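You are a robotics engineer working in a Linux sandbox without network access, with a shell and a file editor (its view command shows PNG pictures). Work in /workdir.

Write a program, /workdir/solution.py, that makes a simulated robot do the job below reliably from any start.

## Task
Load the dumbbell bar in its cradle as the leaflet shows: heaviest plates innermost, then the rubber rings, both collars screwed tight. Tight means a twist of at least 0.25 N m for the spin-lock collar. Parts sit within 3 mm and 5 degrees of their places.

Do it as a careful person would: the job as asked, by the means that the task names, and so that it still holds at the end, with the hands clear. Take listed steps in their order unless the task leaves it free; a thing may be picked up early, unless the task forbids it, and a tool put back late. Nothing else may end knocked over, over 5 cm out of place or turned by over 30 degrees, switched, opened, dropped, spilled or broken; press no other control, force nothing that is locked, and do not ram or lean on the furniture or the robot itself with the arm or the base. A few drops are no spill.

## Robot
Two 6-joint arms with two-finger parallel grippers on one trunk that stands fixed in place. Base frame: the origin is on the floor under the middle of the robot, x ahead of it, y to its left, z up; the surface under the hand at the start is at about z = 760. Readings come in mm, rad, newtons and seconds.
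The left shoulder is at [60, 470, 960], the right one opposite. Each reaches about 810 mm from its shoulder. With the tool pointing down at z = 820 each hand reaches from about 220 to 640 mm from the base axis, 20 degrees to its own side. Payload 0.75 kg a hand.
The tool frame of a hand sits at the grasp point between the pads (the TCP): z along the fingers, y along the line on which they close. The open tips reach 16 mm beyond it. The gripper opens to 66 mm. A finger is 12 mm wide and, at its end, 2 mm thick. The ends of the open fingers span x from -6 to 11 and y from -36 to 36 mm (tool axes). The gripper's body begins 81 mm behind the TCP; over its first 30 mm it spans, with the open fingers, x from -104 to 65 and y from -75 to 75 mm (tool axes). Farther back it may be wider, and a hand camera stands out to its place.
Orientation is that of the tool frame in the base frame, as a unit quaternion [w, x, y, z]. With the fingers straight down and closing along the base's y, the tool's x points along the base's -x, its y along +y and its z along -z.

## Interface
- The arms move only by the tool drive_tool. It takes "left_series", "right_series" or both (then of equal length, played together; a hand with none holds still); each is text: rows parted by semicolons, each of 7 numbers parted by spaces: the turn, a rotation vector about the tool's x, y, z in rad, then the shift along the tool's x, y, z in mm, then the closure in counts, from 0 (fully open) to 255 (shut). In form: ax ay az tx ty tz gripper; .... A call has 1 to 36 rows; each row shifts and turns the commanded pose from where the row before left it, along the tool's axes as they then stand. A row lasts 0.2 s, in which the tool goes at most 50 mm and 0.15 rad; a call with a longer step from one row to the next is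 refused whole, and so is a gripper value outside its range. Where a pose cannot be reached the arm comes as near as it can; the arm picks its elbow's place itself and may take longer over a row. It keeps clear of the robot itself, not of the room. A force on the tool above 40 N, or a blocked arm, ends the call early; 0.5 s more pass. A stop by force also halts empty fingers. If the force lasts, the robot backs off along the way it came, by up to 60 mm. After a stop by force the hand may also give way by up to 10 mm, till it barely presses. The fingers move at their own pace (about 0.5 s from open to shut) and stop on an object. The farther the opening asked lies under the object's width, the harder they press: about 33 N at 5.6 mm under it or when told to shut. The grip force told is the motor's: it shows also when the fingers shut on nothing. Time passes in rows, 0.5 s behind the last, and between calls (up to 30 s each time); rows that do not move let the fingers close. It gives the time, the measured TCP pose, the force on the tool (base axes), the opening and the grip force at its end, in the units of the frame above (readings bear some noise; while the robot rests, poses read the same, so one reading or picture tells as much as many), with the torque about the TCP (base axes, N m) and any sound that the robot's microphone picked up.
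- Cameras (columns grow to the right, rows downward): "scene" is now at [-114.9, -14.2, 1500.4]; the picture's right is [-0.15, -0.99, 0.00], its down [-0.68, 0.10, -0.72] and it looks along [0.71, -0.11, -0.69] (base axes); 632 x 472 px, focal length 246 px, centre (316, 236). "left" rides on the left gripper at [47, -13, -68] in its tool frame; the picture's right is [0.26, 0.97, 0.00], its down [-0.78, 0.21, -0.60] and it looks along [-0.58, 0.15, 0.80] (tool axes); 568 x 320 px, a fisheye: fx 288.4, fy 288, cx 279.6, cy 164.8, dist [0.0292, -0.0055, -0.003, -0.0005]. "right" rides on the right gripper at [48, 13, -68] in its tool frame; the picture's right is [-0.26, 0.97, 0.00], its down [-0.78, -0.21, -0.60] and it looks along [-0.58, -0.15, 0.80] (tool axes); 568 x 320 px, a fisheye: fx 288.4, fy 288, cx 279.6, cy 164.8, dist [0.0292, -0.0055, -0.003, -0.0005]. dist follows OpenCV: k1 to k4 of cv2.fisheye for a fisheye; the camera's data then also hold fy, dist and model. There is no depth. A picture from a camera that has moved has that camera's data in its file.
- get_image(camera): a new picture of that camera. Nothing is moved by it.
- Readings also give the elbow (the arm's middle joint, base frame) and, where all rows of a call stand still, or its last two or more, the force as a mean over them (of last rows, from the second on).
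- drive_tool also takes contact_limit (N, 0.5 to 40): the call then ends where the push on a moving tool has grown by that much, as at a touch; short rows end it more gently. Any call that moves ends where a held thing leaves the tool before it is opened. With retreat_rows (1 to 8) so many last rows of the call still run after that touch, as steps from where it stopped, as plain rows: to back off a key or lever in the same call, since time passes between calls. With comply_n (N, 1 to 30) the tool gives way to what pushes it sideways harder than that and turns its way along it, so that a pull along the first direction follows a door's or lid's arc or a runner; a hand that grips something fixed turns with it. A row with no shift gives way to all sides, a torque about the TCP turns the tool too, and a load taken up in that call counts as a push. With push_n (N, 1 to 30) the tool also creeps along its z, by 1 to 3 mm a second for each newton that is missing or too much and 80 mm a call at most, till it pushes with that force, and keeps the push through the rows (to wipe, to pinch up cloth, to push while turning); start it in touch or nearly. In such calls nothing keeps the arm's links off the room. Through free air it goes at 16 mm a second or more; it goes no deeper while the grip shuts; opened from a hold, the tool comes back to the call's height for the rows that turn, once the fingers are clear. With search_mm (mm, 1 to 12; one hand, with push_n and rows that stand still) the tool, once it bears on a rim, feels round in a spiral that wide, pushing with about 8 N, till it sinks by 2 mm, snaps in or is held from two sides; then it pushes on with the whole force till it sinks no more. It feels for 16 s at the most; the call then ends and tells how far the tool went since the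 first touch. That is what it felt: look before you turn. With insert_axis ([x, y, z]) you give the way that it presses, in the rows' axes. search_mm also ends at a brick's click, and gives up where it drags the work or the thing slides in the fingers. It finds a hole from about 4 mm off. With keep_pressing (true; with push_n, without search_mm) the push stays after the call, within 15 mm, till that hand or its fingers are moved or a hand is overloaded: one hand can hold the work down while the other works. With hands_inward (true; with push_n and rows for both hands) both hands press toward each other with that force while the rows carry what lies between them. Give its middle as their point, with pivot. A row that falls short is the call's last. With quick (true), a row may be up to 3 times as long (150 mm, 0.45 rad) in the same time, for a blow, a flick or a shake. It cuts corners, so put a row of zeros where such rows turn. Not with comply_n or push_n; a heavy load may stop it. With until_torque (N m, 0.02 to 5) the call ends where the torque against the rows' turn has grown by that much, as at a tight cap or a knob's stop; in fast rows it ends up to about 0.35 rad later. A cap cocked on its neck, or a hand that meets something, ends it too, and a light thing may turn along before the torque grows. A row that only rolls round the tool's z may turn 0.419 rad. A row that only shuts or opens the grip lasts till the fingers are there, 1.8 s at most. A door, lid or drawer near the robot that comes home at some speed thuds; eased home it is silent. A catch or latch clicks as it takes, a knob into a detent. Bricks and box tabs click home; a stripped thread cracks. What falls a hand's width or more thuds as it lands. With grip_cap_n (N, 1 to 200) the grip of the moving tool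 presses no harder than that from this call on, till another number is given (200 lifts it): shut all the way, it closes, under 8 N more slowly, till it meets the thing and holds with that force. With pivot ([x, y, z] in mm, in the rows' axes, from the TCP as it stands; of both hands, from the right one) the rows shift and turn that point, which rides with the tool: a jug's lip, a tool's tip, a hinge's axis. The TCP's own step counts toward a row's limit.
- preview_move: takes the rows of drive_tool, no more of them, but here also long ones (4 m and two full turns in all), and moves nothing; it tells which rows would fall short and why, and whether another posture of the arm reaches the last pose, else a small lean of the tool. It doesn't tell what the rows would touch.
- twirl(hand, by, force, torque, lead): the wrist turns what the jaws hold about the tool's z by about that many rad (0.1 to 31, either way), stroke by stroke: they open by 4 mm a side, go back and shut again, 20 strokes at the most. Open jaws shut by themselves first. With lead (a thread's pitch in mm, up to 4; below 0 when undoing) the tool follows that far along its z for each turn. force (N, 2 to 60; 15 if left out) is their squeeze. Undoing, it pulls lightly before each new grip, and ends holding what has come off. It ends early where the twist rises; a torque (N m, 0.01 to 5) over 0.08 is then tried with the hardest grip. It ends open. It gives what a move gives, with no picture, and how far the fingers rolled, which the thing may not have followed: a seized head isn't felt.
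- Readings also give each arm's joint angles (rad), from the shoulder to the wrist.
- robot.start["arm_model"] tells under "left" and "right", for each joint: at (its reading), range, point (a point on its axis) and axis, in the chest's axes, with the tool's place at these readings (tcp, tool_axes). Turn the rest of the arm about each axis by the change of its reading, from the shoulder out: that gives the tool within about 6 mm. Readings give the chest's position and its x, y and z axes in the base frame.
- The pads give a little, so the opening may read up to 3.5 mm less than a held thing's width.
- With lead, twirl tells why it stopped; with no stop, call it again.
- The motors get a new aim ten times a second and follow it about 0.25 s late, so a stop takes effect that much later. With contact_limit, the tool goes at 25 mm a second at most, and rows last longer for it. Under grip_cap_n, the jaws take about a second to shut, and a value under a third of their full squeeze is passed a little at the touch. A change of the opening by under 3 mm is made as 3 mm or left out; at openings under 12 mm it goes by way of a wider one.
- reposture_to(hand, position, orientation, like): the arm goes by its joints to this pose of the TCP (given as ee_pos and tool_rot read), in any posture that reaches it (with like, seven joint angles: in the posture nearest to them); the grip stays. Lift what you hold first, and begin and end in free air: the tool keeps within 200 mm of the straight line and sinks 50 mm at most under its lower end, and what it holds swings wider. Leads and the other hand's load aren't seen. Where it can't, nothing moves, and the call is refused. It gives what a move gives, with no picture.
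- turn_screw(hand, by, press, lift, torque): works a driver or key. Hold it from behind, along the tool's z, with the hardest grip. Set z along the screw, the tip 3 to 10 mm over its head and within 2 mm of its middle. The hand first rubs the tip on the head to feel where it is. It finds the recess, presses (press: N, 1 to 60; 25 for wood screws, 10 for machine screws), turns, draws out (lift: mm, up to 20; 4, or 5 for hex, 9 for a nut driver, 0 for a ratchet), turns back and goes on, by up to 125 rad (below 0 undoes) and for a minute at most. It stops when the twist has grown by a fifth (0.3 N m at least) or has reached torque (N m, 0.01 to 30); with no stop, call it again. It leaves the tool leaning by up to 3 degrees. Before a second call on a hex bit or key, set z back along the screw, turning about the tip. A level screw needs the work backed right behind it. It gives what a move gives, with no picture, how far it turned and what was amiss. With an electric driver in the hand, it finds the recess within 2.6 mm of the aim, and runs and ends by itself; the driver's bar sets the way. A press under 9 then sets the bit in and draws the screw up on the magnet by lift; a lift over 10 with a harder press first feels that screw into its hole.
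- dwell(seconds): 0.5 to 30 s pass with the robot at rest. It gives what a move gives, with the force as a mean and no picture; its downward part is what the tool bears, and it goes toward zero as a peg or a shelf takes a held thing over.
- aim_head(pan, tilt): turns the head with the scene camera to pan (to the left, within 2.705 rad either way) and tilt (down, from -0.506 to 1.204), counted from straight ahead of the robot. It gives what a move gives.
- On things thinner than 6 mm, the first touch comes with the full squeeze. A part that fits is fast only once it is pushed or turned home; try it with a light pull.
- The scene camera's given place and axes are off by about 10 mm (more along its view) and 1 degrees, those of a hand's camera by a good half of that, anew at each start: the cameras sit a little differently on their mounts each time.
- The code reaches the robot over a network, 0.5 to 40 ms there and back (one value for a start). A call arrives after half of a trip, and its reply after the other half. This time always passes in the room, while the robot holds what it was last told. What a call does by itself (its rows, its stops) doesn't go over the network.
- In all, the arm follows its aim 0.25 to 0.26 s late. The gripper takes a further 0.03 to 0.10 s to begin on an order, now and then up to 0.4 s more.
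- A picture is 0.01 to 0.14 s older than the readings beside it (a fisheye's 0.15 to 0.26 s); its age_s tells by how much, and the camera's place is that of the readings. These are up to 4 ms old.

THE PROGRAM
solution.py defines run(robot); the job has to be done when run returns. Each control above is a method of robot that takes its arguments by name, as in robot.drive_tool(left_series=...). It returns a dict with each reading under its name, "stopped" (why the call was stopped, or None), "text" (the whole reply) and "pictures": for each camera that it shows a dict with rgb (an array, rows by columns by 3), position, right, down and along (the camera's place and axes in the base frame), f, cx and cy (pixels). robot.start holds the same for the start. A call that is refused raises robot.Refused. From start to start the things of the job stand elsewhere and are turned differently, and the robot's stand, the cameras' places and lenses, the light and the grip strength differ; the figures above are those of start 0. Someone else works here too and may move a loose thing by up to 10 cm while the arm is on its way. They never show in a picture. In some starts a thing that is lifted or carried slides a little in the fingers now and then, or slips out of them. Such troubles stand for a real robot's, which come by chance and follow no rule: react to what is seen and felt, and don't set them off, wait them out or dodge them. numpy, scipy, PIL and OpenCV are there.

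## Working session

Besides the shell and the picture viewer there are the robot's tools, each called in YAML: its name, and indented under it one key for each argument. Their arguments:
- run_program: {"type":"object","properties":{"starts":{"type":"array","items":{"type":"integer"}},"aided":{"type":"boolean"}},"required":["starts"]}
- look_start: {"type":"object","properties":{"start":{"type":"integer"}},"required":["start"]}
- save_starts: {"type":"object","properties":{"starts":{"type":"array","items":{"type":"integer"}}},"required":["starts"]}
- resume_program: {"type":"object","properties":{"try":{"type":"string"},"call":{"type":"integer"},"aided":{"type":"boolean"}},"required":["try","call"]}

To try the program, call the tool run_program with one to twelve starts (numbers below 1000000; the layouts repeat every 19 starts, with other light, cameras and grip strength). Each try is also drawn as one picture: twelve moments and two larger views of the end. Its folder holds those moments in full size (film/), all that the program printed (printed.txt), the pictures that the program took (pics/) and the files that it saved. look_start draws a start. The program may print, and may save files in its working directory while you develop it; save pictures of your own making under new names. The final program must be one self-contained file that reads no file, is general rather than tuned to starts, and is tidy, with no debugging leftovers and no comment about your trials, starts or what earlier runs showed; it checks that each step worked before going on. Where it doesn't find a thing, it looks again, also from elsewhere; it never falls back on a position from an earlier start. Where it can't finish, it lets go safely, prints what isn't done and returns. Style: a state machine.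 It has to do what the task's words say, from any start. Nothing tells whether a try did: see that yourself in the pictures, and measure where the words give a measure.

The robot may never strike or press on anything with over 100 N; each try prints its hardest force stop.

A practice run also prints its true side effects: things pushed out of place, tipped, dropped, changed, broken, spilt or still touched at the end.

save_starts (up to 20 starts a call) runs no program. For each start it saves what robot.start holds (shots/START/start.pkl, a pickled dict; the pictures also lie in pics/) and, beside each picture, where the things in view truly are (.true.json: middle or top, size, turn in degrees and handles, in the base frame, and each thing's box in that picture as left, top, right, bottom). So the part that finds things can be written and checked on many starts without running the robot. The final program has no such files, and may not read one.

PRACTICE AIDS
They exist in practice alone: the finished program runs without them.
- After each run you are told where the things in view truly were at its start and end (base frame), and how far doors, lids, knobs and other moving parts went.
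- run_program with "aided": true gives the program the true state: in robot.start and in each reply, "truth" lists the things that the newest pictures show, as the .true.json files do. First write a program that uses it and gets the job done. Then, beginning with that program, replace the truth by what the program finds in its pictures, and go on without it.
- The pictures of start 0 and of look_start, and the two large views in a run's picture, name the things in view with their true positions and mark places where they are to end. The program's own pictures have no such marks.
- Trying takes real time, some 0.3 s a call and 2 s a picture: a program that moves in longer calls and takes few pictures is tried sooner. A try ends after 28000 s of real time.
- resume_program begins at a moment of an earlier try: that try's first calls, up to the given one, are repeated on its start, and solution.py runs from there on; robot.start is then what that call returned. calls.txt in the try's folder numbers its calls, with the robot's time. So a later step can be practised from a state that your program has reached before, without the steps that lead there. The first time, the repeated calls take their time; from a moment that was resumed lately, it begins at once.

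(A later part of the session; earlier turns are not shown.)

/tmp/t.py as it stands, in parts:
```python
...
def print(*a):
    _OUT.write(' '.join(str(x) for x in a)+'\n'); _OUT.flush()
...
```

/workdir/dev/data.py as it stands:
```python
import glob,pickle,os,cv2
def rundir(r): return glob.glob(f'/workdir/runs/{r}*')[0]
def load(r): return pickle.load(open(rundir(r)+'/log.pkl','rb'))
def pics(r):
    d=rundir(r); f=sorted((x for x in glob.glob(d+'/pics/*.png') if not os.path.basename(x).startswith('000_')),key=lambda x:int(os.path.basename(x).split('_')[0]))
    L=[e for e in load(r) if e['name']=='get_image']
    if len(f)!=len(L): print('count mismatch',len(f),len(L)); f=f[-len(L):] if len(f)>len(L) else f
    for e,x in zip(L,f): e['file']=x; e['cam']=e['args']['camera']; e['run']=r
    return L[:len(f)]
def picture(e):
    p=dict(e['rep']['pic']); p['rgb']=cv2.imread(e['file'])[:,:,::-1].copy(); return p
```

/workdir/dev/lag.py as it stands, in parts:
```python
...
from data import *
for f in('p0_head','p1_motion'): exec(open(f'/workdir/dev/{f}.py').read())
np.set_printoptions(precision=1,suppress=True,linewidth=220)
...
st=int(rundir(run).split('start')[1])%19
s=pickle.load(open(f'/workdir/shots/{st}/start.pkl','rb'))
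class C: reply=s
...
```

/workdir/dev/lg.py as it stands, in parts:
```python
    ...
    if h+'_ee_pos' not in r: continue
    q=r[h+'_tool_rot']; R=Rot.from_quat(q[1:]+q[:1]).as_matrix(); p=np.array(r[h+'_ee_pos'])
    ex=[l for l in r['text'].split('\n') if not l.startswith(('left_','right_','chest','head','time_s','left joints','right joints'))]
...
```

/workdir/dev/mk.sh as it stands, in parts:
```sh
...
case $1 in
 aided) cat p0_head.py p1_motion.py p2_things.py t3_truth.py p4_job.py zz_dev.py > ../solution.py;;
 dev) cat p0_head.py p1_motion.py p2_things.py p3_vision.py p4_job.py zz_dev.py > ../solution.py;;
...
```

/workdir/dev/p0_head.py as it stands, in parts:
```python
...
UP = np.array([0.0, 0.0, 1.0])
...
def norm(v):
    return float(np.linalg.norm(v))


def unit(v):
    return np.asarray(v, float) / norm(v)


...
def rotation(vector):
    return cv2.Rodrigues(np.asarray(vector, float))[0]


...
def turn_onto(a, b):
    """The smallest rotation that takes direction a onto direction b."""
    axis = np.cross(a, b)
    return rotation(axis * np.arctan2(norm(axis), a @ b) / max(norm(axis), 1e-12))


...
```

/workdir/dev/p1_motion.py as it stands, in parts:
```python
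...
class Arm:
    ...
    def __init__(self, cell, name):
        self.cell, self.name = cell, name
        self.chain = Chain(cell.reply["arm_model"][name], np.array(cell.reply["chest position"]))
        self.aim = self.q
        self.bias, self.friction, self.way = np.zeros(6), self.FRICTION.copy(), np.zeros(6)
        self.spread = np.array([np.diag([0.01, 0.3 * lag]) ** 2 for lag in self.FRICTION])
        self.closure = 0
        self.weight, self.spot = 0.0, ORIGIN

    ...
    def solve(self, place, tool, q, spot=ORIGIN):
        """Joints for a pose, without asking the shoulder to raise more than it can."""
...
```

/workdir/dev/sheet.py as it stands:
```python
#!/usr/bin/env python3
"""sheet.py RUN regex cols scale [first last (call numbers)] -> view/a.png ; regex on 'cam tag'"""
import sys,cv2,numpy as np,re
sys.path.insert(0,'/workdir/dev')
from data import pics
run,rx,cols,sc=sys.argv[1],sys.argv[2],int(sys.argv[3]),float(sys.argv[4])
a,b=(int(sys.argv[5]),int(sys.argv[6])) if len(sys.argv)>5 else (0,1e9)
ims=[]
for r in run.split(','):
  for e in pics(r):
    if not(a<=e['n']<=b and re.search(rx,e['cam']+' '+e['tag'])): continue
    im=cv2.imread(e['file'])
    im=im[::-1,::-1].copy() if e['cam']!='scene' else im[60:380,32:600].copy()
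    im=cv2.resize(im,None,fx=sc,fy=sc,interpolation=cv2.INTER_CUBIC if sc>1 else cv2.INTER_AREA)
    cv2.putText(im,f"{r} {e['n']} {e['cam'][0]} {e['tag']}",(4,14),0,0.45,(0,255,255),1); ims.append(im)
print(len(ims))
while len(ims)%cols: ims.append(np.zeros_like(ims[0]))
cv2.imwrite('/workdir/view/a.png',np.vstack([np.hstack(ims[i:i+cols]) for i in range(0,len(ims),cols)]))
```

```bash
cd /workdir; grep -o "s[0-9]*\.[0-9] w=[0-9.]*\|M=[-0-9.]*\| t[0-9]* cr\|55:[0-9]*/\|\]*\[[^]]*\]$" runs/016_start2/out.txt | head -100 | paste -s | sed 's/\ts\([0-9]\)/\ns\1/g' | head -22;  tail -3 runs/016_start2/out.txt | cut -c1-330; python3 dev/sheet.py 016 'first|stroke [0-4]$' 3 0.7
```

```text
s0.1 w=46.6	M=0.08	 t0 cr	55:135/	[]
s1.1 w=54.2	M=0.11	 t0 cr	55:135/	[]
s2.1 w=54.2	M=0.06	 t0 cr	55:135/	[]
s3.1 w=54.2	M=0.11	 t0 cr	55:134/	[]
s4.1 w=54.2	M=0.08	 t0 cr	55:134/	[]
s5.1 w=49.0	M=0.07	 t0 cr	55:134/	[]
s6.1 w=49.9	M=0.09	 t0 cr	55:133/	[]
s7.1 w=49.1	M=0.1	 t0 cr	55:133/	[]
s8.1 w=52.8	M=0.08	 t0 cr	55:132/	[]
s9.1 w=49.1	M=0.08	 t0 cr	55:132/	[]
s10.1 w=49.1	M=0.08	 t0 cr	55:131/	[]
s11.1 w=49.2	M=0.09	 t0 cr	55:131/	[]
s11.2 w=49.2	M=0.07	 t0 cr	55:131/	[]
s11.3 w=49.2	M=0.1	 t0 cr	55:131/	[]
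s11.4 w=49.2	M=0.05	 t0 cr	55:131/	[]
s11.5 w=49.1	M=0.05	 t0 cr	55:131/	[]
s11.6 w=49.1	M=0.03	 t0 cr	55:131/	[]
s11.7 w=49.1	M=0.12	 t0 cr	55:131/	[]
s11.8 w=49.1	M=0.05	 t0 cr	55:131/	[]
s0.1 w=49.2	M=-0.09	 t0 cr	55:131/	[]
   s10.1 w=49.4 turned=13.5 e6=23.9 M=-0.23 F=[1.6, -0.9, 0.0] bar [526.0, 21.0, 850.0] y-90.0 t0 cr -90.0 55:-130/-180 49:-118/-180 68:-110/-180 93:-100/0 113:-90/-178 128:-80/-180 128:80/0 113:90/0 93:100/-180 68:110/0 49:118/-180 55:130/0 []
   s10.2 w=49.4 turned=25.8 e6=70.7 M=-0.63 F=[-1.8, -0.3, 1.0] bar [526.0, 21.0, 850.0] y-90.0 t1 cr -90.0 55:-130/-180 49:-118/-180 68:-110/-180 93:-100/0 113:-90/-180 128:-80/-180 128:80/0 113:90/0 93:100/-180 68:110/0 49:118/-180 55:130/0 []
== end call 1150 real=549
count mismatch 26 25
12
```

View /workdir/view/a.png

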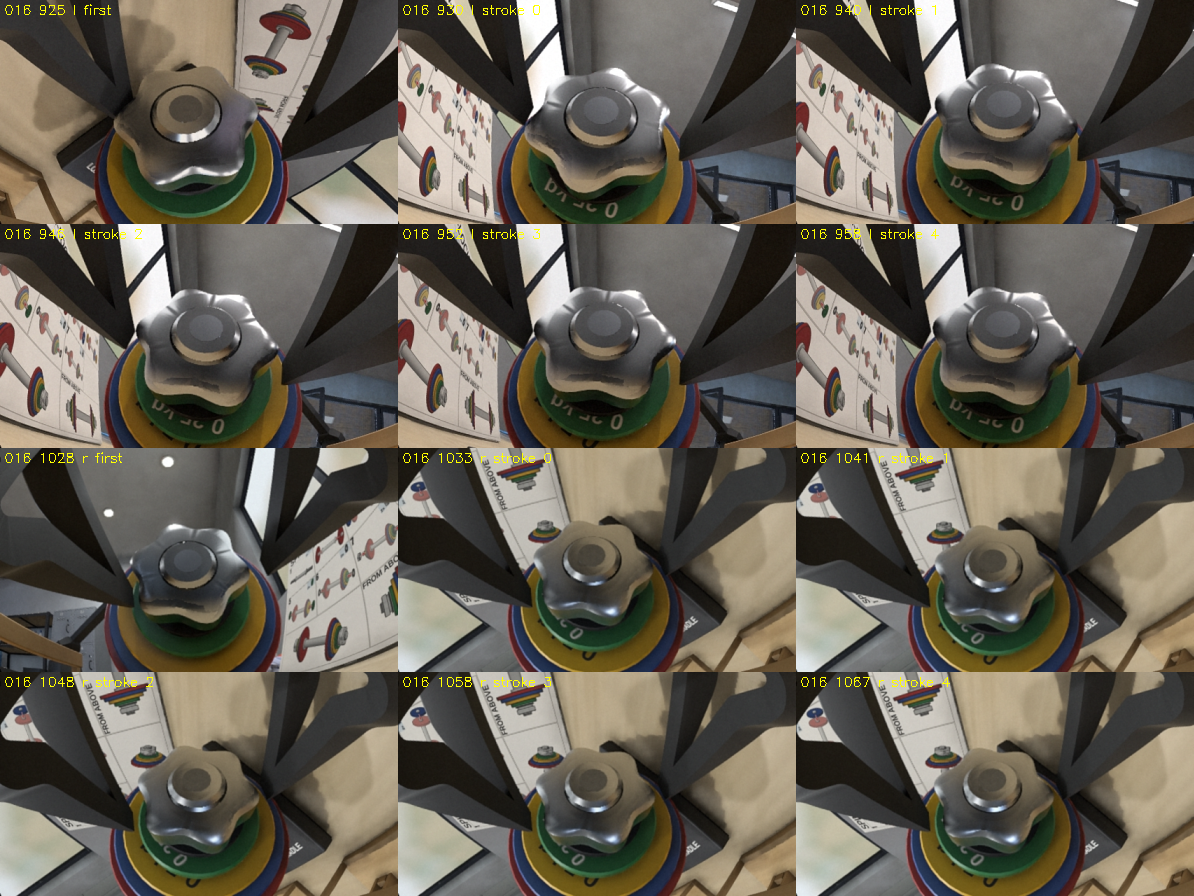

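```bash
cd /workdir
python3 dev/sheet.py 014_start2 'left (find|above|around|lifted)' 4 0.62
```

```text
24
```

View /workdir/view/a.png

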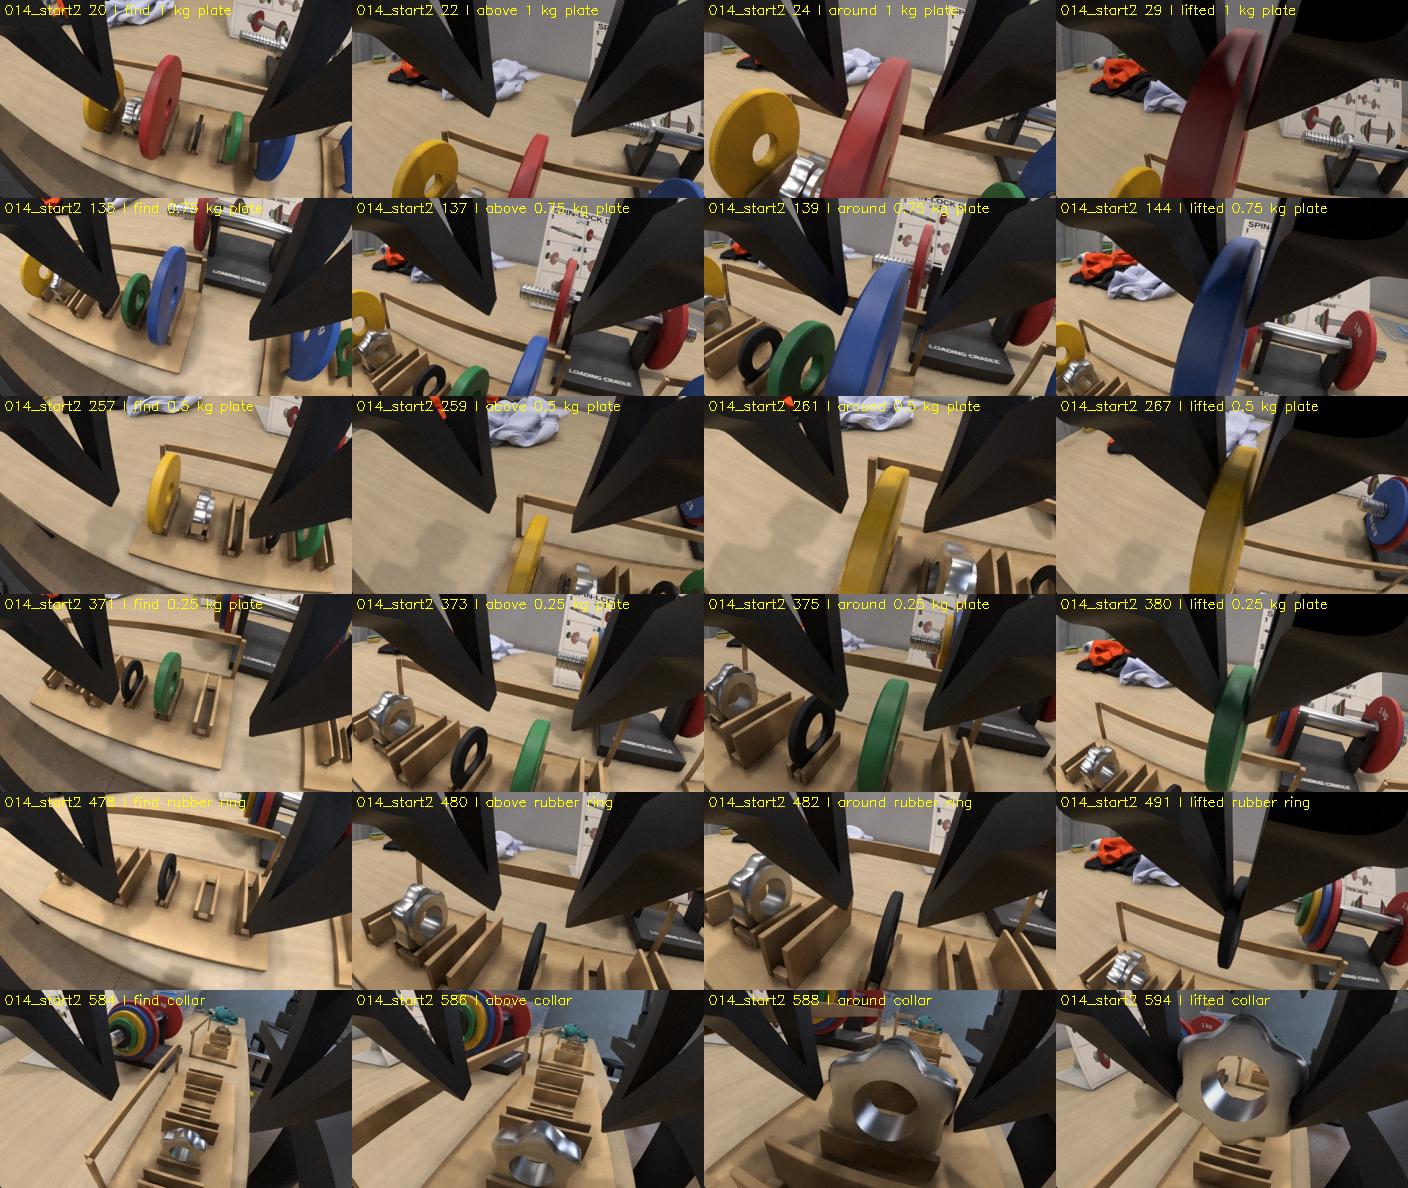

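```bash
cd /workdir; python3 dev/sheet.py 014_start2 'right (aimed|released|fork|pushed|end)' 4 0.62
```

```text
25
```

View /workdir/view/a.png

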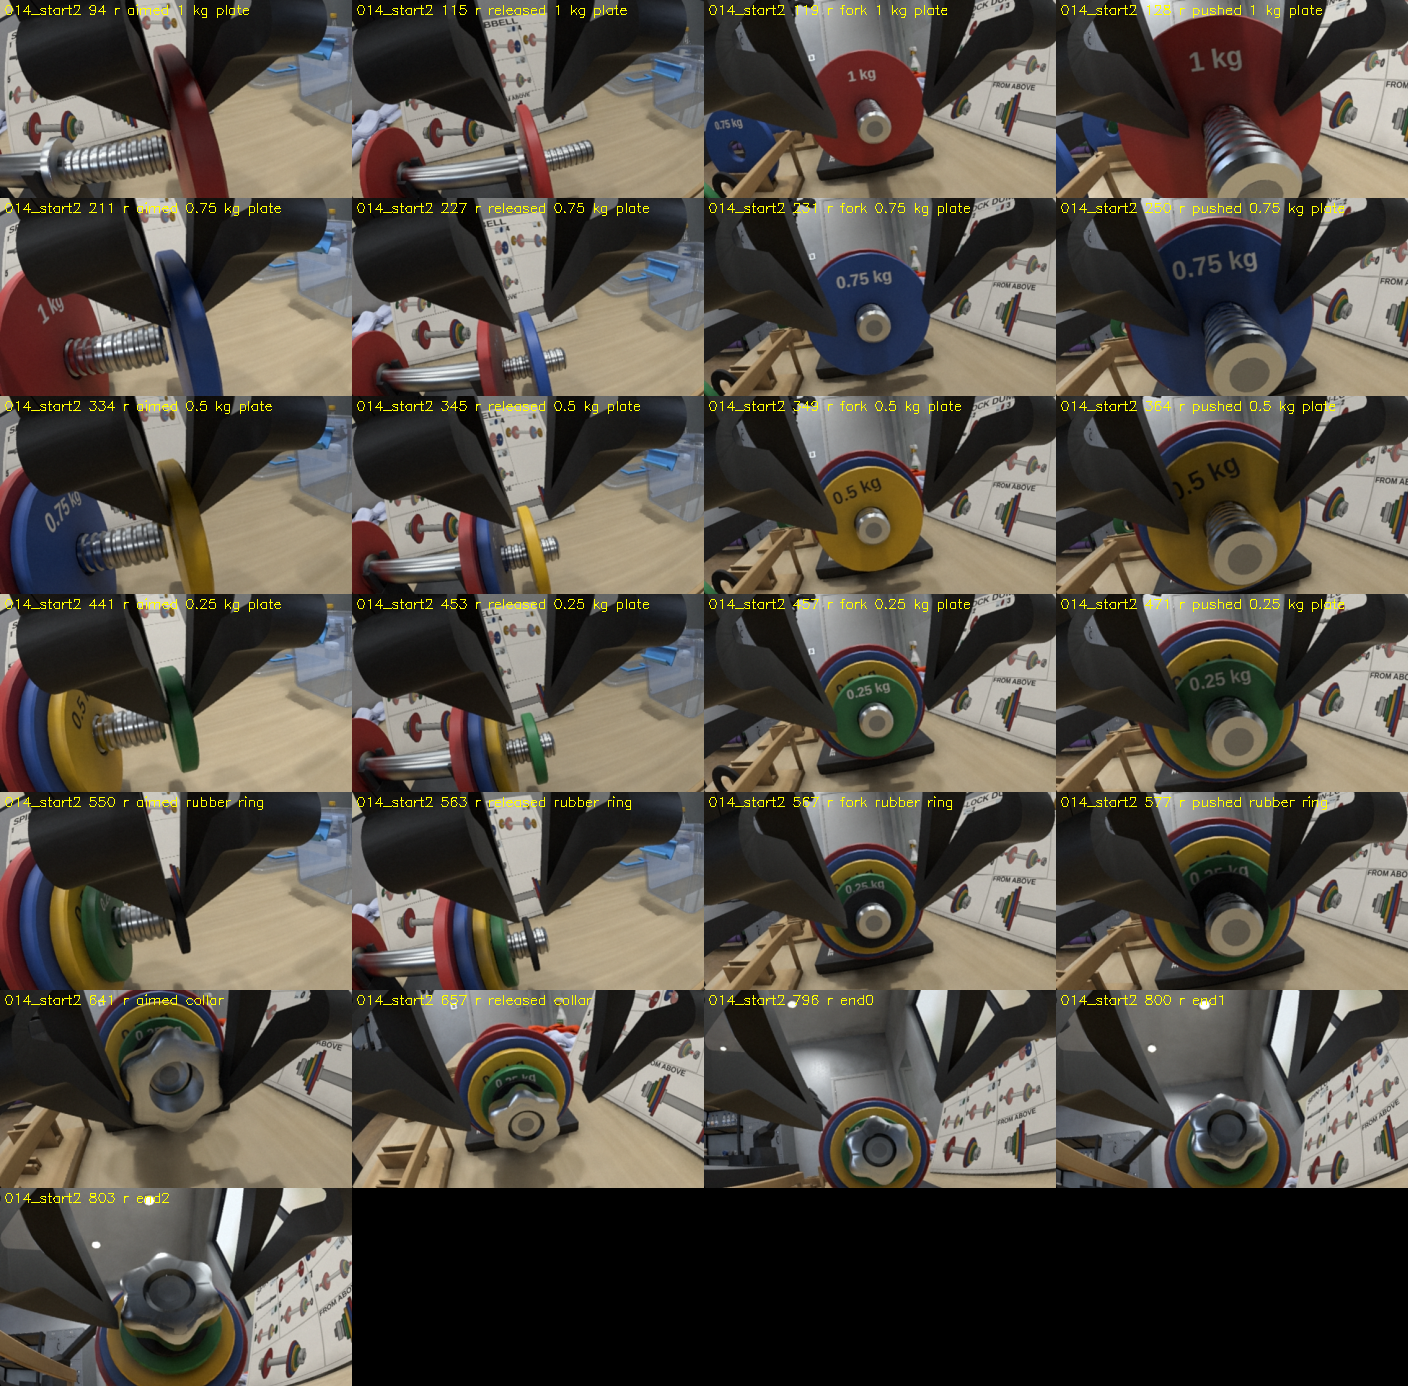

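```bash
cd /workdir/dev; cat > x1.py <<'E'
from data import *
import numpy as np
ims=[]
for r,tag,cam,k in [('014_start2','aimed 1 kg plate','left',0),('014_start11','aimed 1 kg plate','right',0),('014_start0','aimed 0.75 kg plate','left',0),('012','aimed 0.25 kg plate','left',0)]:
    e=[e for e in pics(r) if e['tag']==tag and e['cam']==cam][k]
    im=cv2.imread(e['file'])[::-1,::-1]
    im=im[60:320,228:568] if cam=='left' else im[60:320,20:360]
    ims.append(cv2.resize(im,None,fx=2,fy=2,interpolation=cv2.INTER_CUBIC))
cv2.imwrite('/workdir/view/a.png',np.vstack([np.hstack(ims[:2]),np.hstack(ims[2:])]))
E
python3 x1.py; cp ../view/a.png ../view/b.png; python3 sheet.py 014_start2,014_start11 'left jaws' 3 0.85
```

```text
6Traceback (most recent call last):
  File "/workdir/dev/x1.py", line 5, in <module>
    e=[e for e in pics(r) if e['tag']==tag and e['cam']==cam][k]
      ~~~~~~~~~~~~~~~~~~~~~~~~~~~~~~~~~~~~~~~~~~~~~~~~~~~~~~~^^^
IndexError: list index out of range
```

View /workdir/view/b.png

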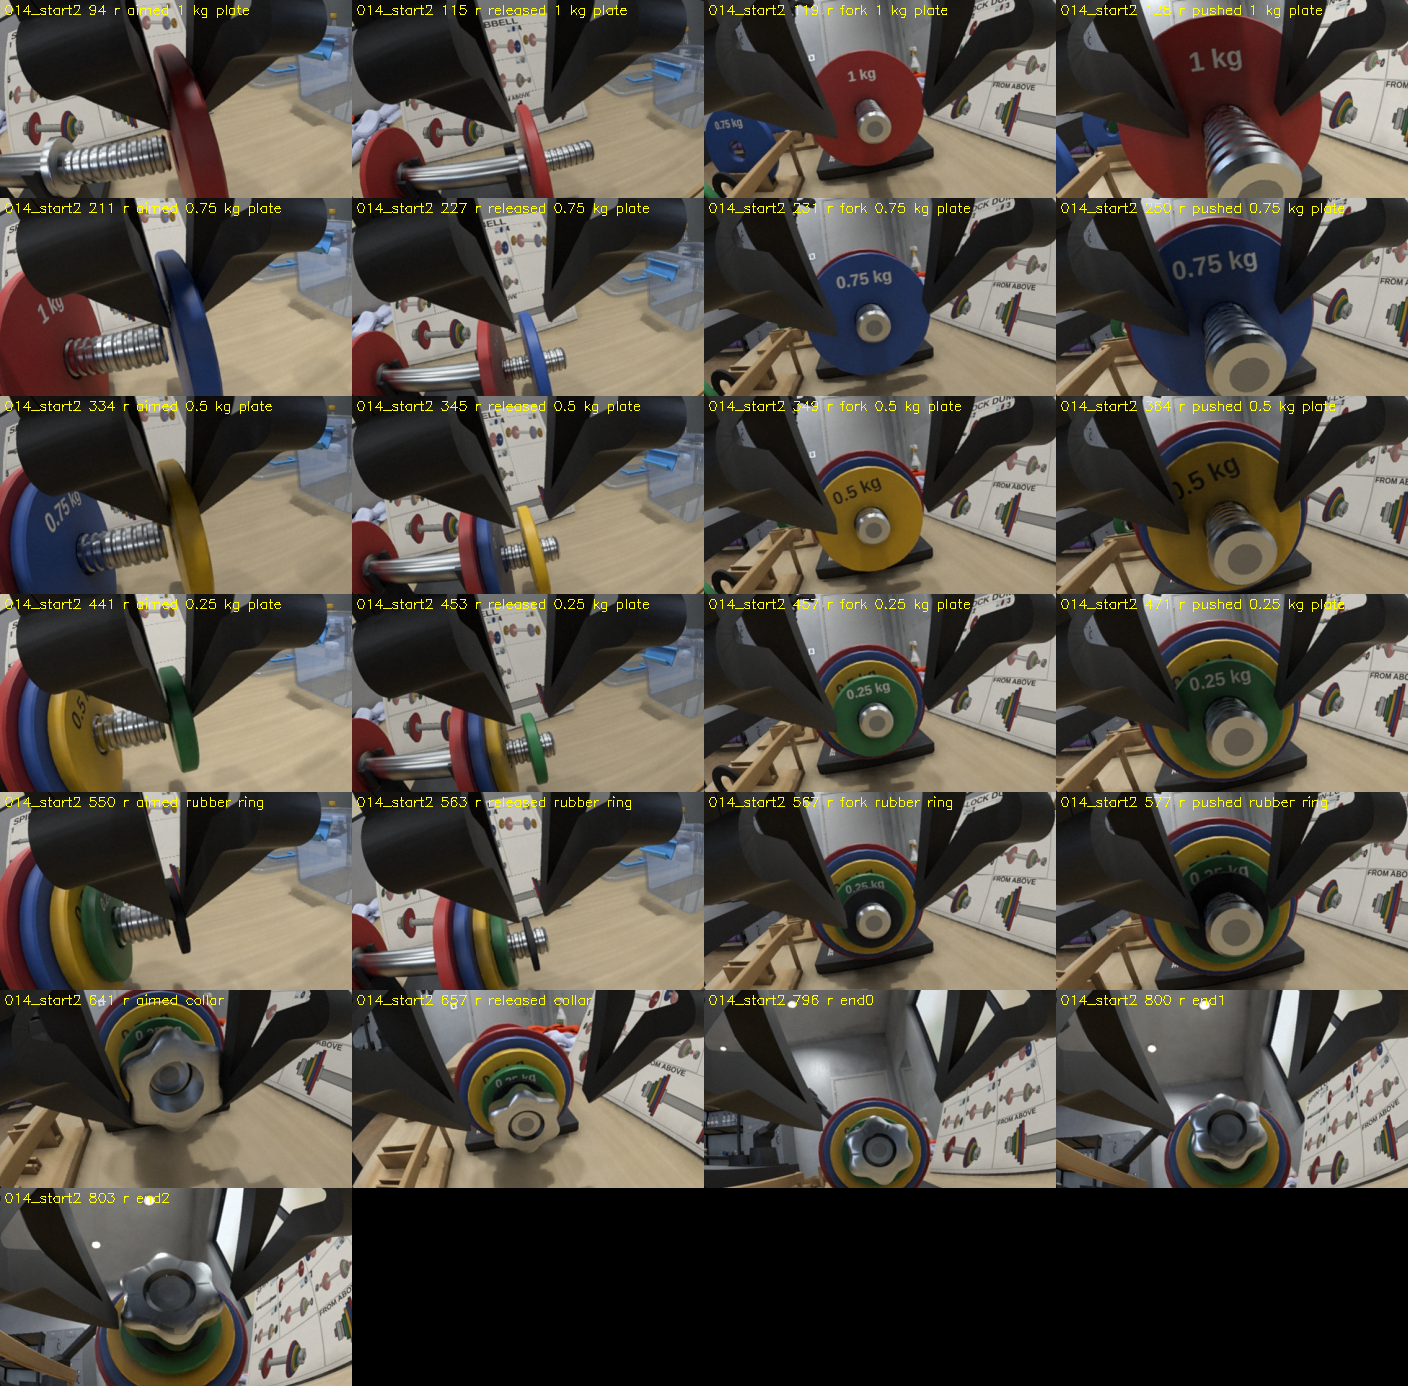

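View /workdir/view/a.png

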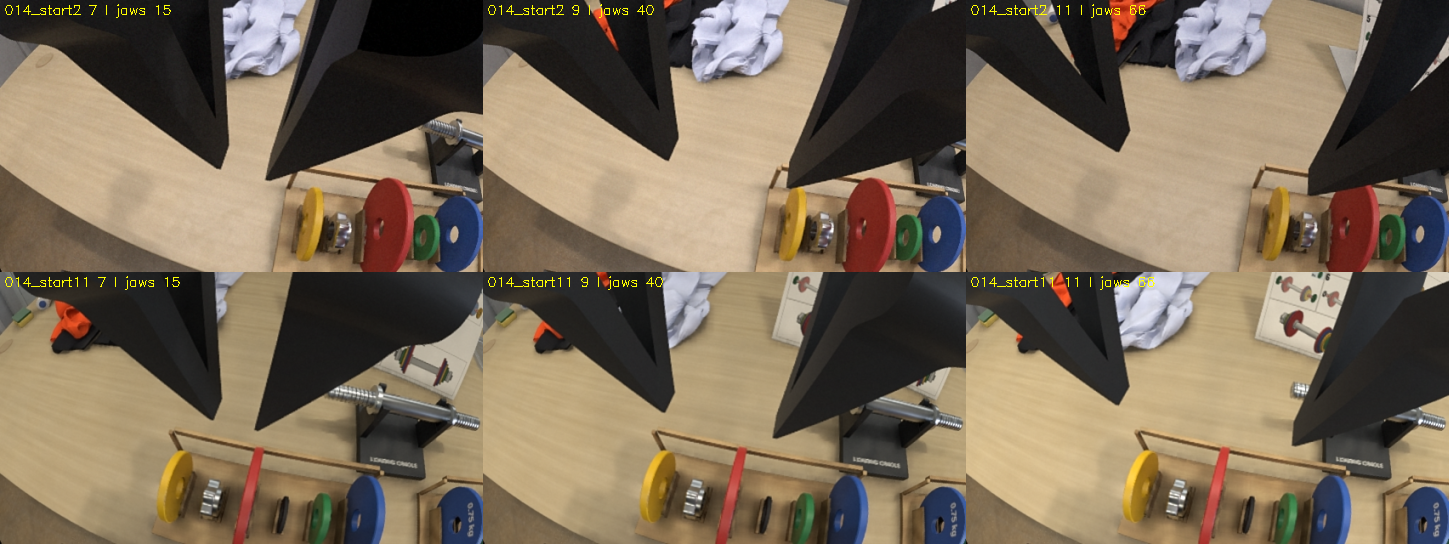

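```bash
cd /workdir/dev; cat > p3a_fit.py <<'E'

# ---------------------------------------------------------------- fitting outlines to pictures

def ramp(values, low, high):
    return np.clip((values - low) / (high - low), 0, 1)


class View:
    """A picture with its camera."""

    def __init__(self, picture):
        self.rgb = np.asarray(picture["rgb"], np.float32)
        self.origin = np.array(picture["position"], float)
        self.axes = Rotation.from_matrix([picture[key] for key in ("right", "down", "along")]).as_matrix()
        self.focal = np.array([picture["f"], picture.get("fy", picture["f"])])
        self.centre = np.array([picture["cx"], picture["cy"]]) - 0.5
        self.distortion = picture["dist"] if picture.get("model") == "fisheye" else None
        self.hue, self.saturation, self.value = cv2.split(cv2.cvtColor(cv2.GaussianBlur(self.rgb, (0, 0), 0.7),
                                                                       cv2.COLOR_RGB2HSV))

    def project(self, points):
        local = (points - self.origin) @ self.axes.T
        if self.distortion is None:
            return self.centre + self.focal * local[..., :2] / np.maximum(local[..., 2:], 1.0)
        radius = np.linalg.norm(local[..., :2], axis=-1, keepdims=True) + 1e-9
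        angle = np.arctan2(radius, local[..., 2:])
        bent = angle * np.polyval([*self.distortion[::-1], 1.0], np.minimum(angle, 1.4) ** 2)
        return self.centre + self.focal * local[..., :2] * bent / radius

    def shows(self, pixels, margin=3):
        return ((pixels >= margin) & (pixels < np.array(self.rgb.shape[1::-1]) - 1 - margin)).all(axis=-1)

    @staticmethod
    def sample(image, pixels):
        return cv2.remap(image, pixels.astype(np.float32), None, cv2.INTER_LINEAR, borderMode=cv2.BORDER_REPLICATE)

    def likeness(self, colour):
        """How well each pixel matches a colour, from 0 to 1."""
        if colour == "black":
            level = np.percentile(self.value, 85)
            return ramp(-self.value / level, -0.5, -0.25) * ramp(-self.saturation * self.value / level, -0.14, -0.07)
        hue, width, saturation = HUES[colour]
        off = np.abs((self.hue - hue + 180) % 360 - 180)
        return (ramp(-off, -1.6 * width, -width) * ramp(self.saturation, saturation - 0.15, saturation)
                * ramp(self.saturation * self.value, 5, 14))


HUES = {"red": (357, 10, 0.45), "blue": (222, 18, 0.4), "yellow": (46, 7, 0.7), "green": (140, 22, 0.35)}


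@dataclass
class Shape:
    """A convex solid, given by its corners. `colour` is None for bare metal."""
    corners: np.ndarray
    colour: str = None
    hides: bool = True        # it covers the shapes listed after it
    counts: bool = True       # its outline takes part in the fit

    def outline(self, view, spacing=4.0):
        """Its outline as weights on pairs of corners, evenly spaced in the picture."""
        rays = self.corners - view.origin
        rays /= np.linalg.norm(rays, axis=1, keepdims=True)
        flat = rays @ turn_onto(UP, unit(rays.mean(axis=0)))
        hull = cv2.convexHull((flat[:, :2] / np.maximum(flat[:, 2:], 0.05)).astype(np.float32), returnPoints=False)[:, 0]
        after = np.roll(hull, -1)
        edges = np.r_[0, np.cumsum(np.linalg.norm(rays[hull] - rays[after], axis=1))] * view.focal[0]
        marks = np.linspace(0, edges[-1], max(int(edges[-1] / spacing), 24), endpoint=False)
        index = np.searchsorted(edges, marks, side="right") - 1
        return hull[index], after[index], ((marks - edges[index]) / np.diff(edges)[index])[:, None]

    def points(self, outline):
        first, second, share = outline
        return self.corners[first] * (1 - share) + self.corners[second] * share


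def edge_evidence(view, colour, pixels, normals, offsets):
    """For each outline pixel and each offset along its outward normal: how much it looks like the shape's edge."""
    spots = pixels[:, None] + normals[:, None] * offsets[:, None]
    tangents = normals[:, None, ::-1] * [1, -1]
    colours = sum(view.sample(view.rgb, spots + tangents * side) for side in (-1.5, 0, 1.5)) / 3
    levels = np.log(colours + 25)
    slope = np.linalg.norm(gaussian_filter1d(levels, 0.8 / STEP, axis=1, order=1), axis=2) / STEP
    crest = slope * np.exp(-30 * (1 - slope / (maximum_filter1d(slope, 5, axis=1) + 1e-6)))
    evidence = crest / (crest + 0.08) * ramp(slope, 0.01, 0.03) * view.shows(spots)
    if colour is None:
        return evidence
    likeness = view.sample(view.likeness(colour), spots)
    band = np.r_[np.ones(6), np.zeros(7), -np.ones(6)] / 6
    return evidence * ramp(correlate1d(likeness, band, axis=1, mode="nearest"), 0.1, 0.6)


STEP = 0.5                # pixels between samples along a normal


def trace(view, build, values, spread, reach):
    """Linear model of the visible outlines: pixels moved per unit of spread, evidence, and the shape of each."""
    shapes = build(values)
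    nudged = [build(values + 0.01 * row) for row in np.diag(spread)]
    offsets = np.arange(-reach, reach + STEP / 2, STEP)
    cover = np.zeros(view.rgb.shape[:2], np.uint8)
    slopes, evidence, owners = [np.zeros((0, len(values)))], [np.zeros((0, len(offsets)))], [np.zeros(0, int)]
    for number, shape in enumerate(shapes):
        outline = shape.outline(view)
        pixels = view.project(shape.points(outline))
        if shape.counts:
            normals = (np.roll(pixels, -1, axis=0) - np.roll(pixels, 1, axis=0))[:, ::-1] * [1, -1]
            normals /= np.linalg.norm(normals, axis=1, keepdims=True) + 1e-9
            normals *= np.sign(((pixels - pixels.mean(axis=0)) * normals).sum())
            seen = view.shows(pixels) & (view.sample(cover, pixels[None])[0] == 0)
            if seen.any():
                moved = np.array([view.project(other[number].points(outline)) - pixels for other in nudged])
                slopes.append((moved * normals).sum(axis=2).T[seen] * 100)
                evidence.append(edge_evidence(view, shape.colour, pixels[seen], normals[seen], offsets))
                owners.append(np.full(seen.sum(), number))
                if DEBUG is not None: DEBUG.append(pixels[seen])
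        if shape.hides:
            polygon = [np.clip(pixels, -2000, 2000).round().astype(np.int32)]
            cv2.fillPoly(cover, polygon, 255)
            cv2.polylines(cover, polygon, True, 255, 4)
    return np.vstack(slopes), np.vstack(evidence), np.concatenate(owners)


@dataclass
class Fit:
    values: np.ndarray
    doubt: np.ndarray         # standard deviation of each value
    score: float
    support: np.ndarray       # per shape: the share of its visible outline that lies on an edge


def fit_outlines(view, build, spread, start=None):
    """The values near zero, each within about its spread, at which build(values) best fits the picture."""
    spread = np.asarray(spread, float)
    state = np.zeros(len(spread)) if start is None else start / spread
    guesses = np.random.default_rng(0).standard_normal((3000, len(spread)))
    for reach, blurs in ((48, (6, 4, 3, 2, 1.4)), (14, (3, 2, 1.4, 1)), (6, (1.4, 1, 0.8, 0.8))):
        if DEBUG is not None: DEBUG.clear()
        slopes, evidence, owners = trace(view, build, state * spread, spread, reach)
        if len(slopes) < 12:
            return Fit(state * spread, spread, 0.0, np.zeros(len(build(state))))
        rows, place = np.arange(len(slopes)), np.arange(evidence.shape[1]) * STEP - reach

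        def look_up(table, steps):
            return table[rows, np.clip(np.rint((steps @ slopes.T + reach) / STEP), 0, len(place) - 1).astype(int)]

        def merit(table, steps):
            return 0.25 * np.log1p(look_up(table, steps) / 0.03).sum(axis=1) - 0.5 * ((state + steps) ** 2).sum(axis=1)

        room = np.linalg.cholesky(np.linalg.inv(np.eye(len(spread)) + slopes.T @ slopes / len(slopes) / (reach / 3) ** 2))
        steps = np.vstack([0 * state, guesses @ room.T])
        for blur, keep in zip(blurs, (40, 30, 20, 10, 5)):
            mass = gaussian_filter1d(evidence, blur / STEP, axis=1, mode="constant") * blur
            target = gaussian_filter1d(evidence * place, blur / STEP, axis=1, mode="constant") * blur / (mass + 1e-6)
            steps = steps[np.argsort(-merit(mass, steps))[:keep]]
            for _ in range(3):
                weights = look_up(mass / (mass + 0.03), steps) * 0.25 / blur ** 2
                normal = np.einsum("kn,ni,nj->kij", weights, slopes, slopes, optimize=True) + np.eye(len(spread))
                steps = np.linalg.solve(normal, ((weights * look_up(target, steps)) @ slopes - state)[..., None])[..., 0]
        best = np.argmax(merit(mass, steps))
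        score, hits = merit(mass, steps)[best], look_up(mass, steps)[best] > 0.06
        state = state + steps[best]
    count = len(build(state))
    support = np.bincount(owners, hits, count) / (np.bincount(owners, minlength=count) + 2)
    return Fit(state * spread, np.sqrt(np.diag(np.linalg.inv(normal[best]))) * spread, score, support)
E
cat > vz.py <<'E'
import sys,os; sys.path.insert(0,'/workdir/dev')
from data import *
from scipy.ndimage import gaussian_filter1d, maximum_filter1d, correlate1d
DEBUG=[]
def log(*a): pass
for f in ('p0_head','p1_motion','p2_things','p3a_fit','p3b_eyes'):
    if os.path.exists(f'/workdir/dev/{f}.py'): exec(compile(open(f'/workdir/dev/{f}.py').read(),f+'.py','exec'))
np.set_printoptions(precision=1,suppress=True,linewidth=220)
def tool_pose(read,h): return np.array(read[h+'_ee_pos']), Rotation.from_quat(np.roll(read[h+'_tool_rot'],-1)).as_matrix()
def overlay(view,pts,text='',sc=1.0,flip=True,crop=None):
    im=cv2.resize(view.rgb[:,:,::-1].astype(np.uint8),None,fx=sc,fy=sc,interpolation=cv2.INTER_CUBIC if sc>=1 else cv2.INTER_AREA)
    for P in pts:
        for p in (P+0.5)*sc-0.5:
            x,y=int(round(p[0])),int(round(p[1]))
            if 0<=x<im.shape[1] and 0<=y<im.shape[0]: im[y,x]=(255,0,255); im[y,max(x-1,0)]=(255,255,0)
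    if flip: im=im[::-1,::-1].copy()
    if crop: im=im[int(crop[1]*sc):int(crop[3]*sc),int(crop[0]*sc):int(crop[2]*sc)].copy()
    cv2.putText(im,text,(3,12),0,0.4,(0,255,255),1); return im
def sheet(ims,cols,name='a'):
    ims=list(ims)
    while len(ims)%cols: ims.append(np.zeros_like(ims[0]))
    cv2.imwrite(f'/workdir/view/{name}.png',np.vstack([np.hstack(ims[i:i+cols]) for i in range(0,len(ims),cols)]))
E
cat > x1.py <<'E'
from vz import *
s=pickle.load(open('/workdir/shots/0/start.pkl','rb'))
for c in ('left','scene'): print({k:v for k,v in s['pictures'][c].items() if k!='rgb'})
def finger(p,R,w,side,P):
    a,b,c,a2,b2,c2,i2=P
    pts=[(x,side*(w/2+y),z) for z,xs,ys in ((16,(a,b),(0,c)),(-25,(a2,b2),(i2,c2))) for x in xs for y in ys]
    return p+np.array(pts)@R.T
P0=np.array([-6,6,2,-14,16,18,0.])
ims=[]
for r in ('014_start2','014_start11'):
  for e in [e for e in pics(r) if e['tag'].startswith('jaws') and e['cam']=='left']:
    v=View(picture(e)); p,R=tool_pose(e['rep']['read'],e['cam']); w=e['rep']['read'][e['cam']+'_grip_width']
    print(R.T@(v.origin-p),w)
    pts=[]
    for side in(1,-1):
        sh=Shape(finger(p,R,w,side,P0)); pts.append(v.project(sh.points(sh.outline(v))))
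    ims.append(overlay(v,pts,sc=0.85))
sheet(ims,3)
E
python3 x1.py
```

```text
{'position': array([ 263. ,  156.2, 1187.9]), 'right': array([-0.3,  1. ,  0. ]), 'down': array([0.8, 0.2, 0.6]), 'along': array([ 0.6,  0.2, -0.8]), 'f': 288.4, 'cx': 279.6, 'cy': 164.8, 'fy': 288.0, 'dist': array([ 0., -0., -0., -0.]), 'model': 'fisheye', 'age_s': 0.218}
{'position': array([-114.9,  -14.2, 1500.4]), 'right': array([-0.2, -1. ,  0. ]), 'down': array([-0.7,  0.1, -0.7]), 'along': array([ 0.7, -0.1, -0.7]), 'f': 245.5, 'cx': 316.0, 'cy': 236.0, 'age_s': 0.019}
[ 47.6 -11.6 -67.9] 14.9
[ 47.5 -11.6 -68.1] 39.8
[ 47.5 -11.6 -68. ] 65.9
[ 47.3 -13.5 -67.9] 15.1
[ 47.3 -13.5 -67.9] 40.0
[ 47.3 -13.4 -67.9] 65.9
```

View /workdir/view/a.png

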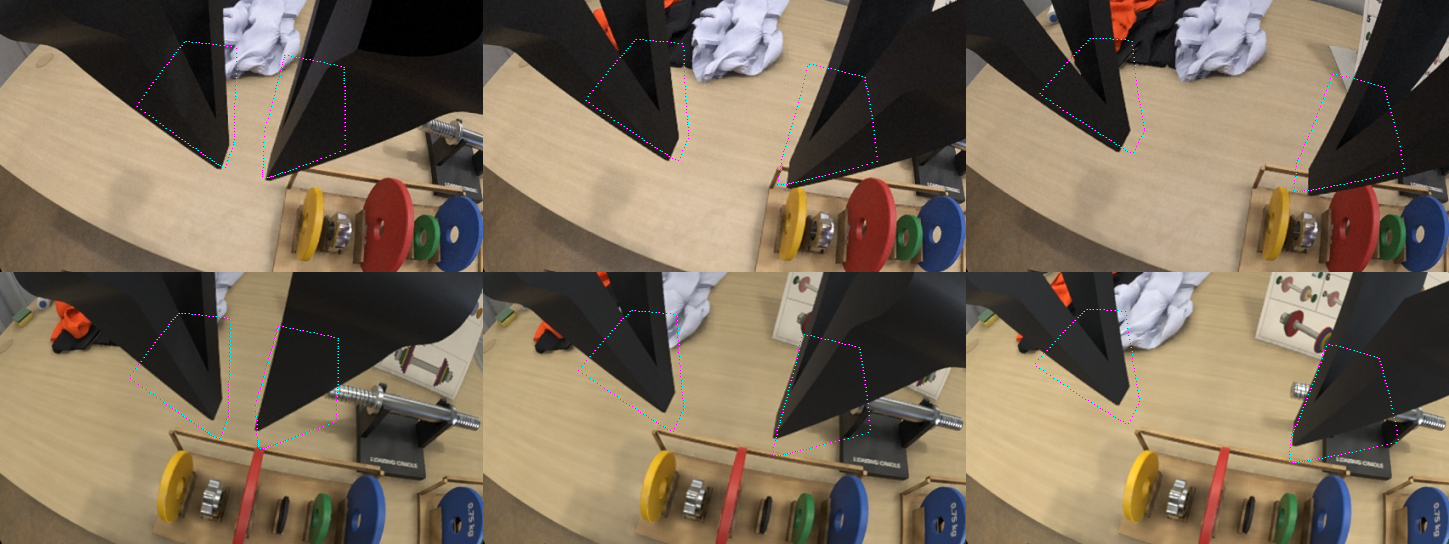

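```bash
cd /workdir/dev; cat > x2.py <<'E'
from vz import *
import time
items=[]
for st in range(19):
    s=pickle.load(open(f'/workdir/shots/{st}/start.pkl','rb'))
    for h in('left','right'): items.append(((st,h),View(s['pictures'][h]),*tool_pose(s,h),s[h+'_grip_width']))
for r in ('014_start0','014_start2','014_start11','014_start13'):
    for e in [e for e in pics(r) if e['tag'].startswith('jaws')]:
        h=e['cam']; items.append(((int(r.split('start')[1]),h),View(picture(e)),*tool_pose(e['rep']['read'],h),e['rep']['read'][h+'_grip_width']))
def fingers(v,p,R,w,P,c):
    a,b,cc,a2,b2,c2,i2,i1=P
    out=[]
    for side in(1,-1):
        pts=p+np.array([(x,side*(w/2+y),z) for z,xs,ys in ((16,(a,b),(i1,cc)),(-25,(a2,b2),(i2,c2))) for x in xs for y in ys])@R.T
        out.append(Shape((pts-v.origin)@rotation(R@c[3:]).T+v.origin+R@c[:3],'black',hides=False))
    return out
P=np.array([-6,6,2,-12,16,18,0.,0.]); sp=np.array([3,3,3,.008,.008,.008]); sP=np.array([3,3,1,5,5,5,2,.5]); P0=P.copy()
keys=sorted({i[0] for i in items}); C={k:np.zeros(6) for k in keys}
for it in range(6):
    if it<2:
        for k,v,p,R,w in items:
            if w>60:
                f=fit_outlines(v,lambda c:fingers(v,p,R,w,P,c),sp); C[k]=f.values
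    n=8+6*len(keys); A=[];B=[];stat=[]
    for k,v,p,R,w in items:
        reach=5 if it<4 else 3
        sl,ev,ow=trace(v,lambda x:fingers(v,p,R,w,x[:8],x[8:]),np.r_[P,C[k]],np.r_[sP,sp],reach)
        off=np.arange(ev.shape[1])*STEP-reach; m=ev.sum(1); ok=ev.max(1)>0.4; d=(ev@off/(m+1e-9))[ok]
        wt=1/np.sqrt(1+(d/(1.5 if it<3 else .5))**2)
        a=np.zeros((ok.sum(),n)); a[:,:8]=sl[ok,:8]; j=8+6*keys.index(k); a[:,j:j+6]=sl[ok,8:]
        A.append(a*wt[:,None]); B.append(d*wt); stat.append((ok.sum(),np.median(np.abs(d)) if ok.any() else 9))
    A=np.vstack(A);B=np.concatenate(B); cur=np.r_[(P-P0)/sP,np.concatenate([C[k]/sp for k in keys])]
    x=np.linalg.solve(A.T@A+np.eye(n),A.T@B-cur); P=P+x[:8]*sP
    for i,k in enumerate(keys): C[k]=C[k]+x[8+6*i:14+6*i]*sp
    print(it,np.round(P,2).tolist(),np.mean(stat,0).round(2).tolist())
CC=np.array([C[k] for k in keys])*[1,1,1,57,57,57]
for s in (0,1): print(CC[s::2].mean(0),CC[s::2].std(0))
for k in keys:
    if k[0] in(0,2,11,13): print(k,C[k]*[1,1,1,57,57,57])
print([s[0] for s in stat]); print([round(s[1],1) for s in stat])
pickle.dump((P,C),open('fing.pkl','wb'))
ims=[]
for k,v,p,R,w in items[:6]+items[-3:]:
    ims.append(overlay(v,[v.project(s.points(s.outline(v))) for s in fingers(v,p,R,w,P,C[k])],str(k),sc=0.85))
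sheet(ims,3)
E
time python3 x2.py | sed 's/np.int64(\([0-9]*\))/\1/g; s/np.float64(\([0-9.]*\))/\1/g'
```

```text
0 [-3.32, 7.33, 2.32, -13.59, 15.94, 20.19, 1.74, -0.03] [117.69, 0.82]
1 [-2.44, 7.5, 2.12, -15.5, 15.62, 21.33, 3.28, 0.01] [131.71, 0.54]
2 [-2.27, 7.47, 2.05, -16.76, 15.45, 21.63, 4.04, -0.01] [135.68, 0.33]
3 [-1.96, 7.7, 2.05, -16.9, 15.56, 21.56, 4.17, -0.03] [136.74, 0.27]
4 [-1.87, 7.79, 2.03, -17.01, 15.6, 21.47, 4.24, -0.05] [134.52, 0.23]
5 [-1.81, 7.83, 2.02, -17.07, 15.64, 21.37, 4.27, -0.07] [134.69, 0.22]
[-0.8 -0.6 -0.9  0.1 -0.   0.1] [4.  3.2 5.9 0.2 0.3 0.3]
[ 1.   0.6 -2.6  0.  -0.  -0.3] [5.2 2.8 6.8 0.3 0.3 0.5]
(0, 'left') [ 3.5  3.4  2.3 -0.5 -0.3 -0.4]
(0, 'right') [ 0.5  2.9 -7.4 -0.1 -0.5  0.7]
(2, 'left') [  5.5  -1.9 -12.8   0.1  -0.3  -0.5]
(2, 'right') [-1.2  1.5 -0.7  0.3 -0.3  0.3]
(11, 'left') [ -2.5   2.4 -10.8   0.4  -0.5   0.1]
(11, 'right') [ 2.7  4.4  4.2 -0.2  0.3 -0.1]
(13, 'left') [ 5.2 -1.  -0.8  0.2 -0.5 -0.3]
(13, 'right') [-0.1  2.4 -8.1 -0.2 -0.2  0.3]
[118, 125, 124, 97, 156, 132, 126, 101, 127, 125, 101, 121, 145, 99, 123, 119, 116, 102, 134, 134, 120, 162, 136, 140, 125, 137, 133, 144, 136, 164, 109, 125, 145, 132, 141, 143, 120, 145, 136, 118, 139, 145, 158, 146, 162, 159, 154, 143, 146, 143, 156, 156, 129, 137, 142, 140, 119, 131, 145, 159, 159, 147]
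[0.3, 0.6, 0.1, 0.2, 0.4, 0.5, 0.2, 0.2, 0.1, 0.1, 0.1, 0.1, 0.1, 0.2, 0.2, 0.2, 0.1, 0.3, 0.2, 0.1, 0.2, 0.1, 1.0, 0.3, 0.1, 0.1, 0.3, 0.3, 0.2, 0.1, 0.2, 0.2, 0.1, 0.1, 0.1, 0.1, 0.1, 0.1, 0.2, 0.2, 0.3, 0.2, 0.2, 0.3, 0.2, 0.3, 0.2, 0.2, 0.2, 0.3, 0.4, 0.2, 0.2, 0.2, 0.1, 0.3, 0.2, 0.2, 0.3, 0.2, 0.2, 0.2]
real	0m12.363s
user	0m19.828s
sys	0m0.789s
```

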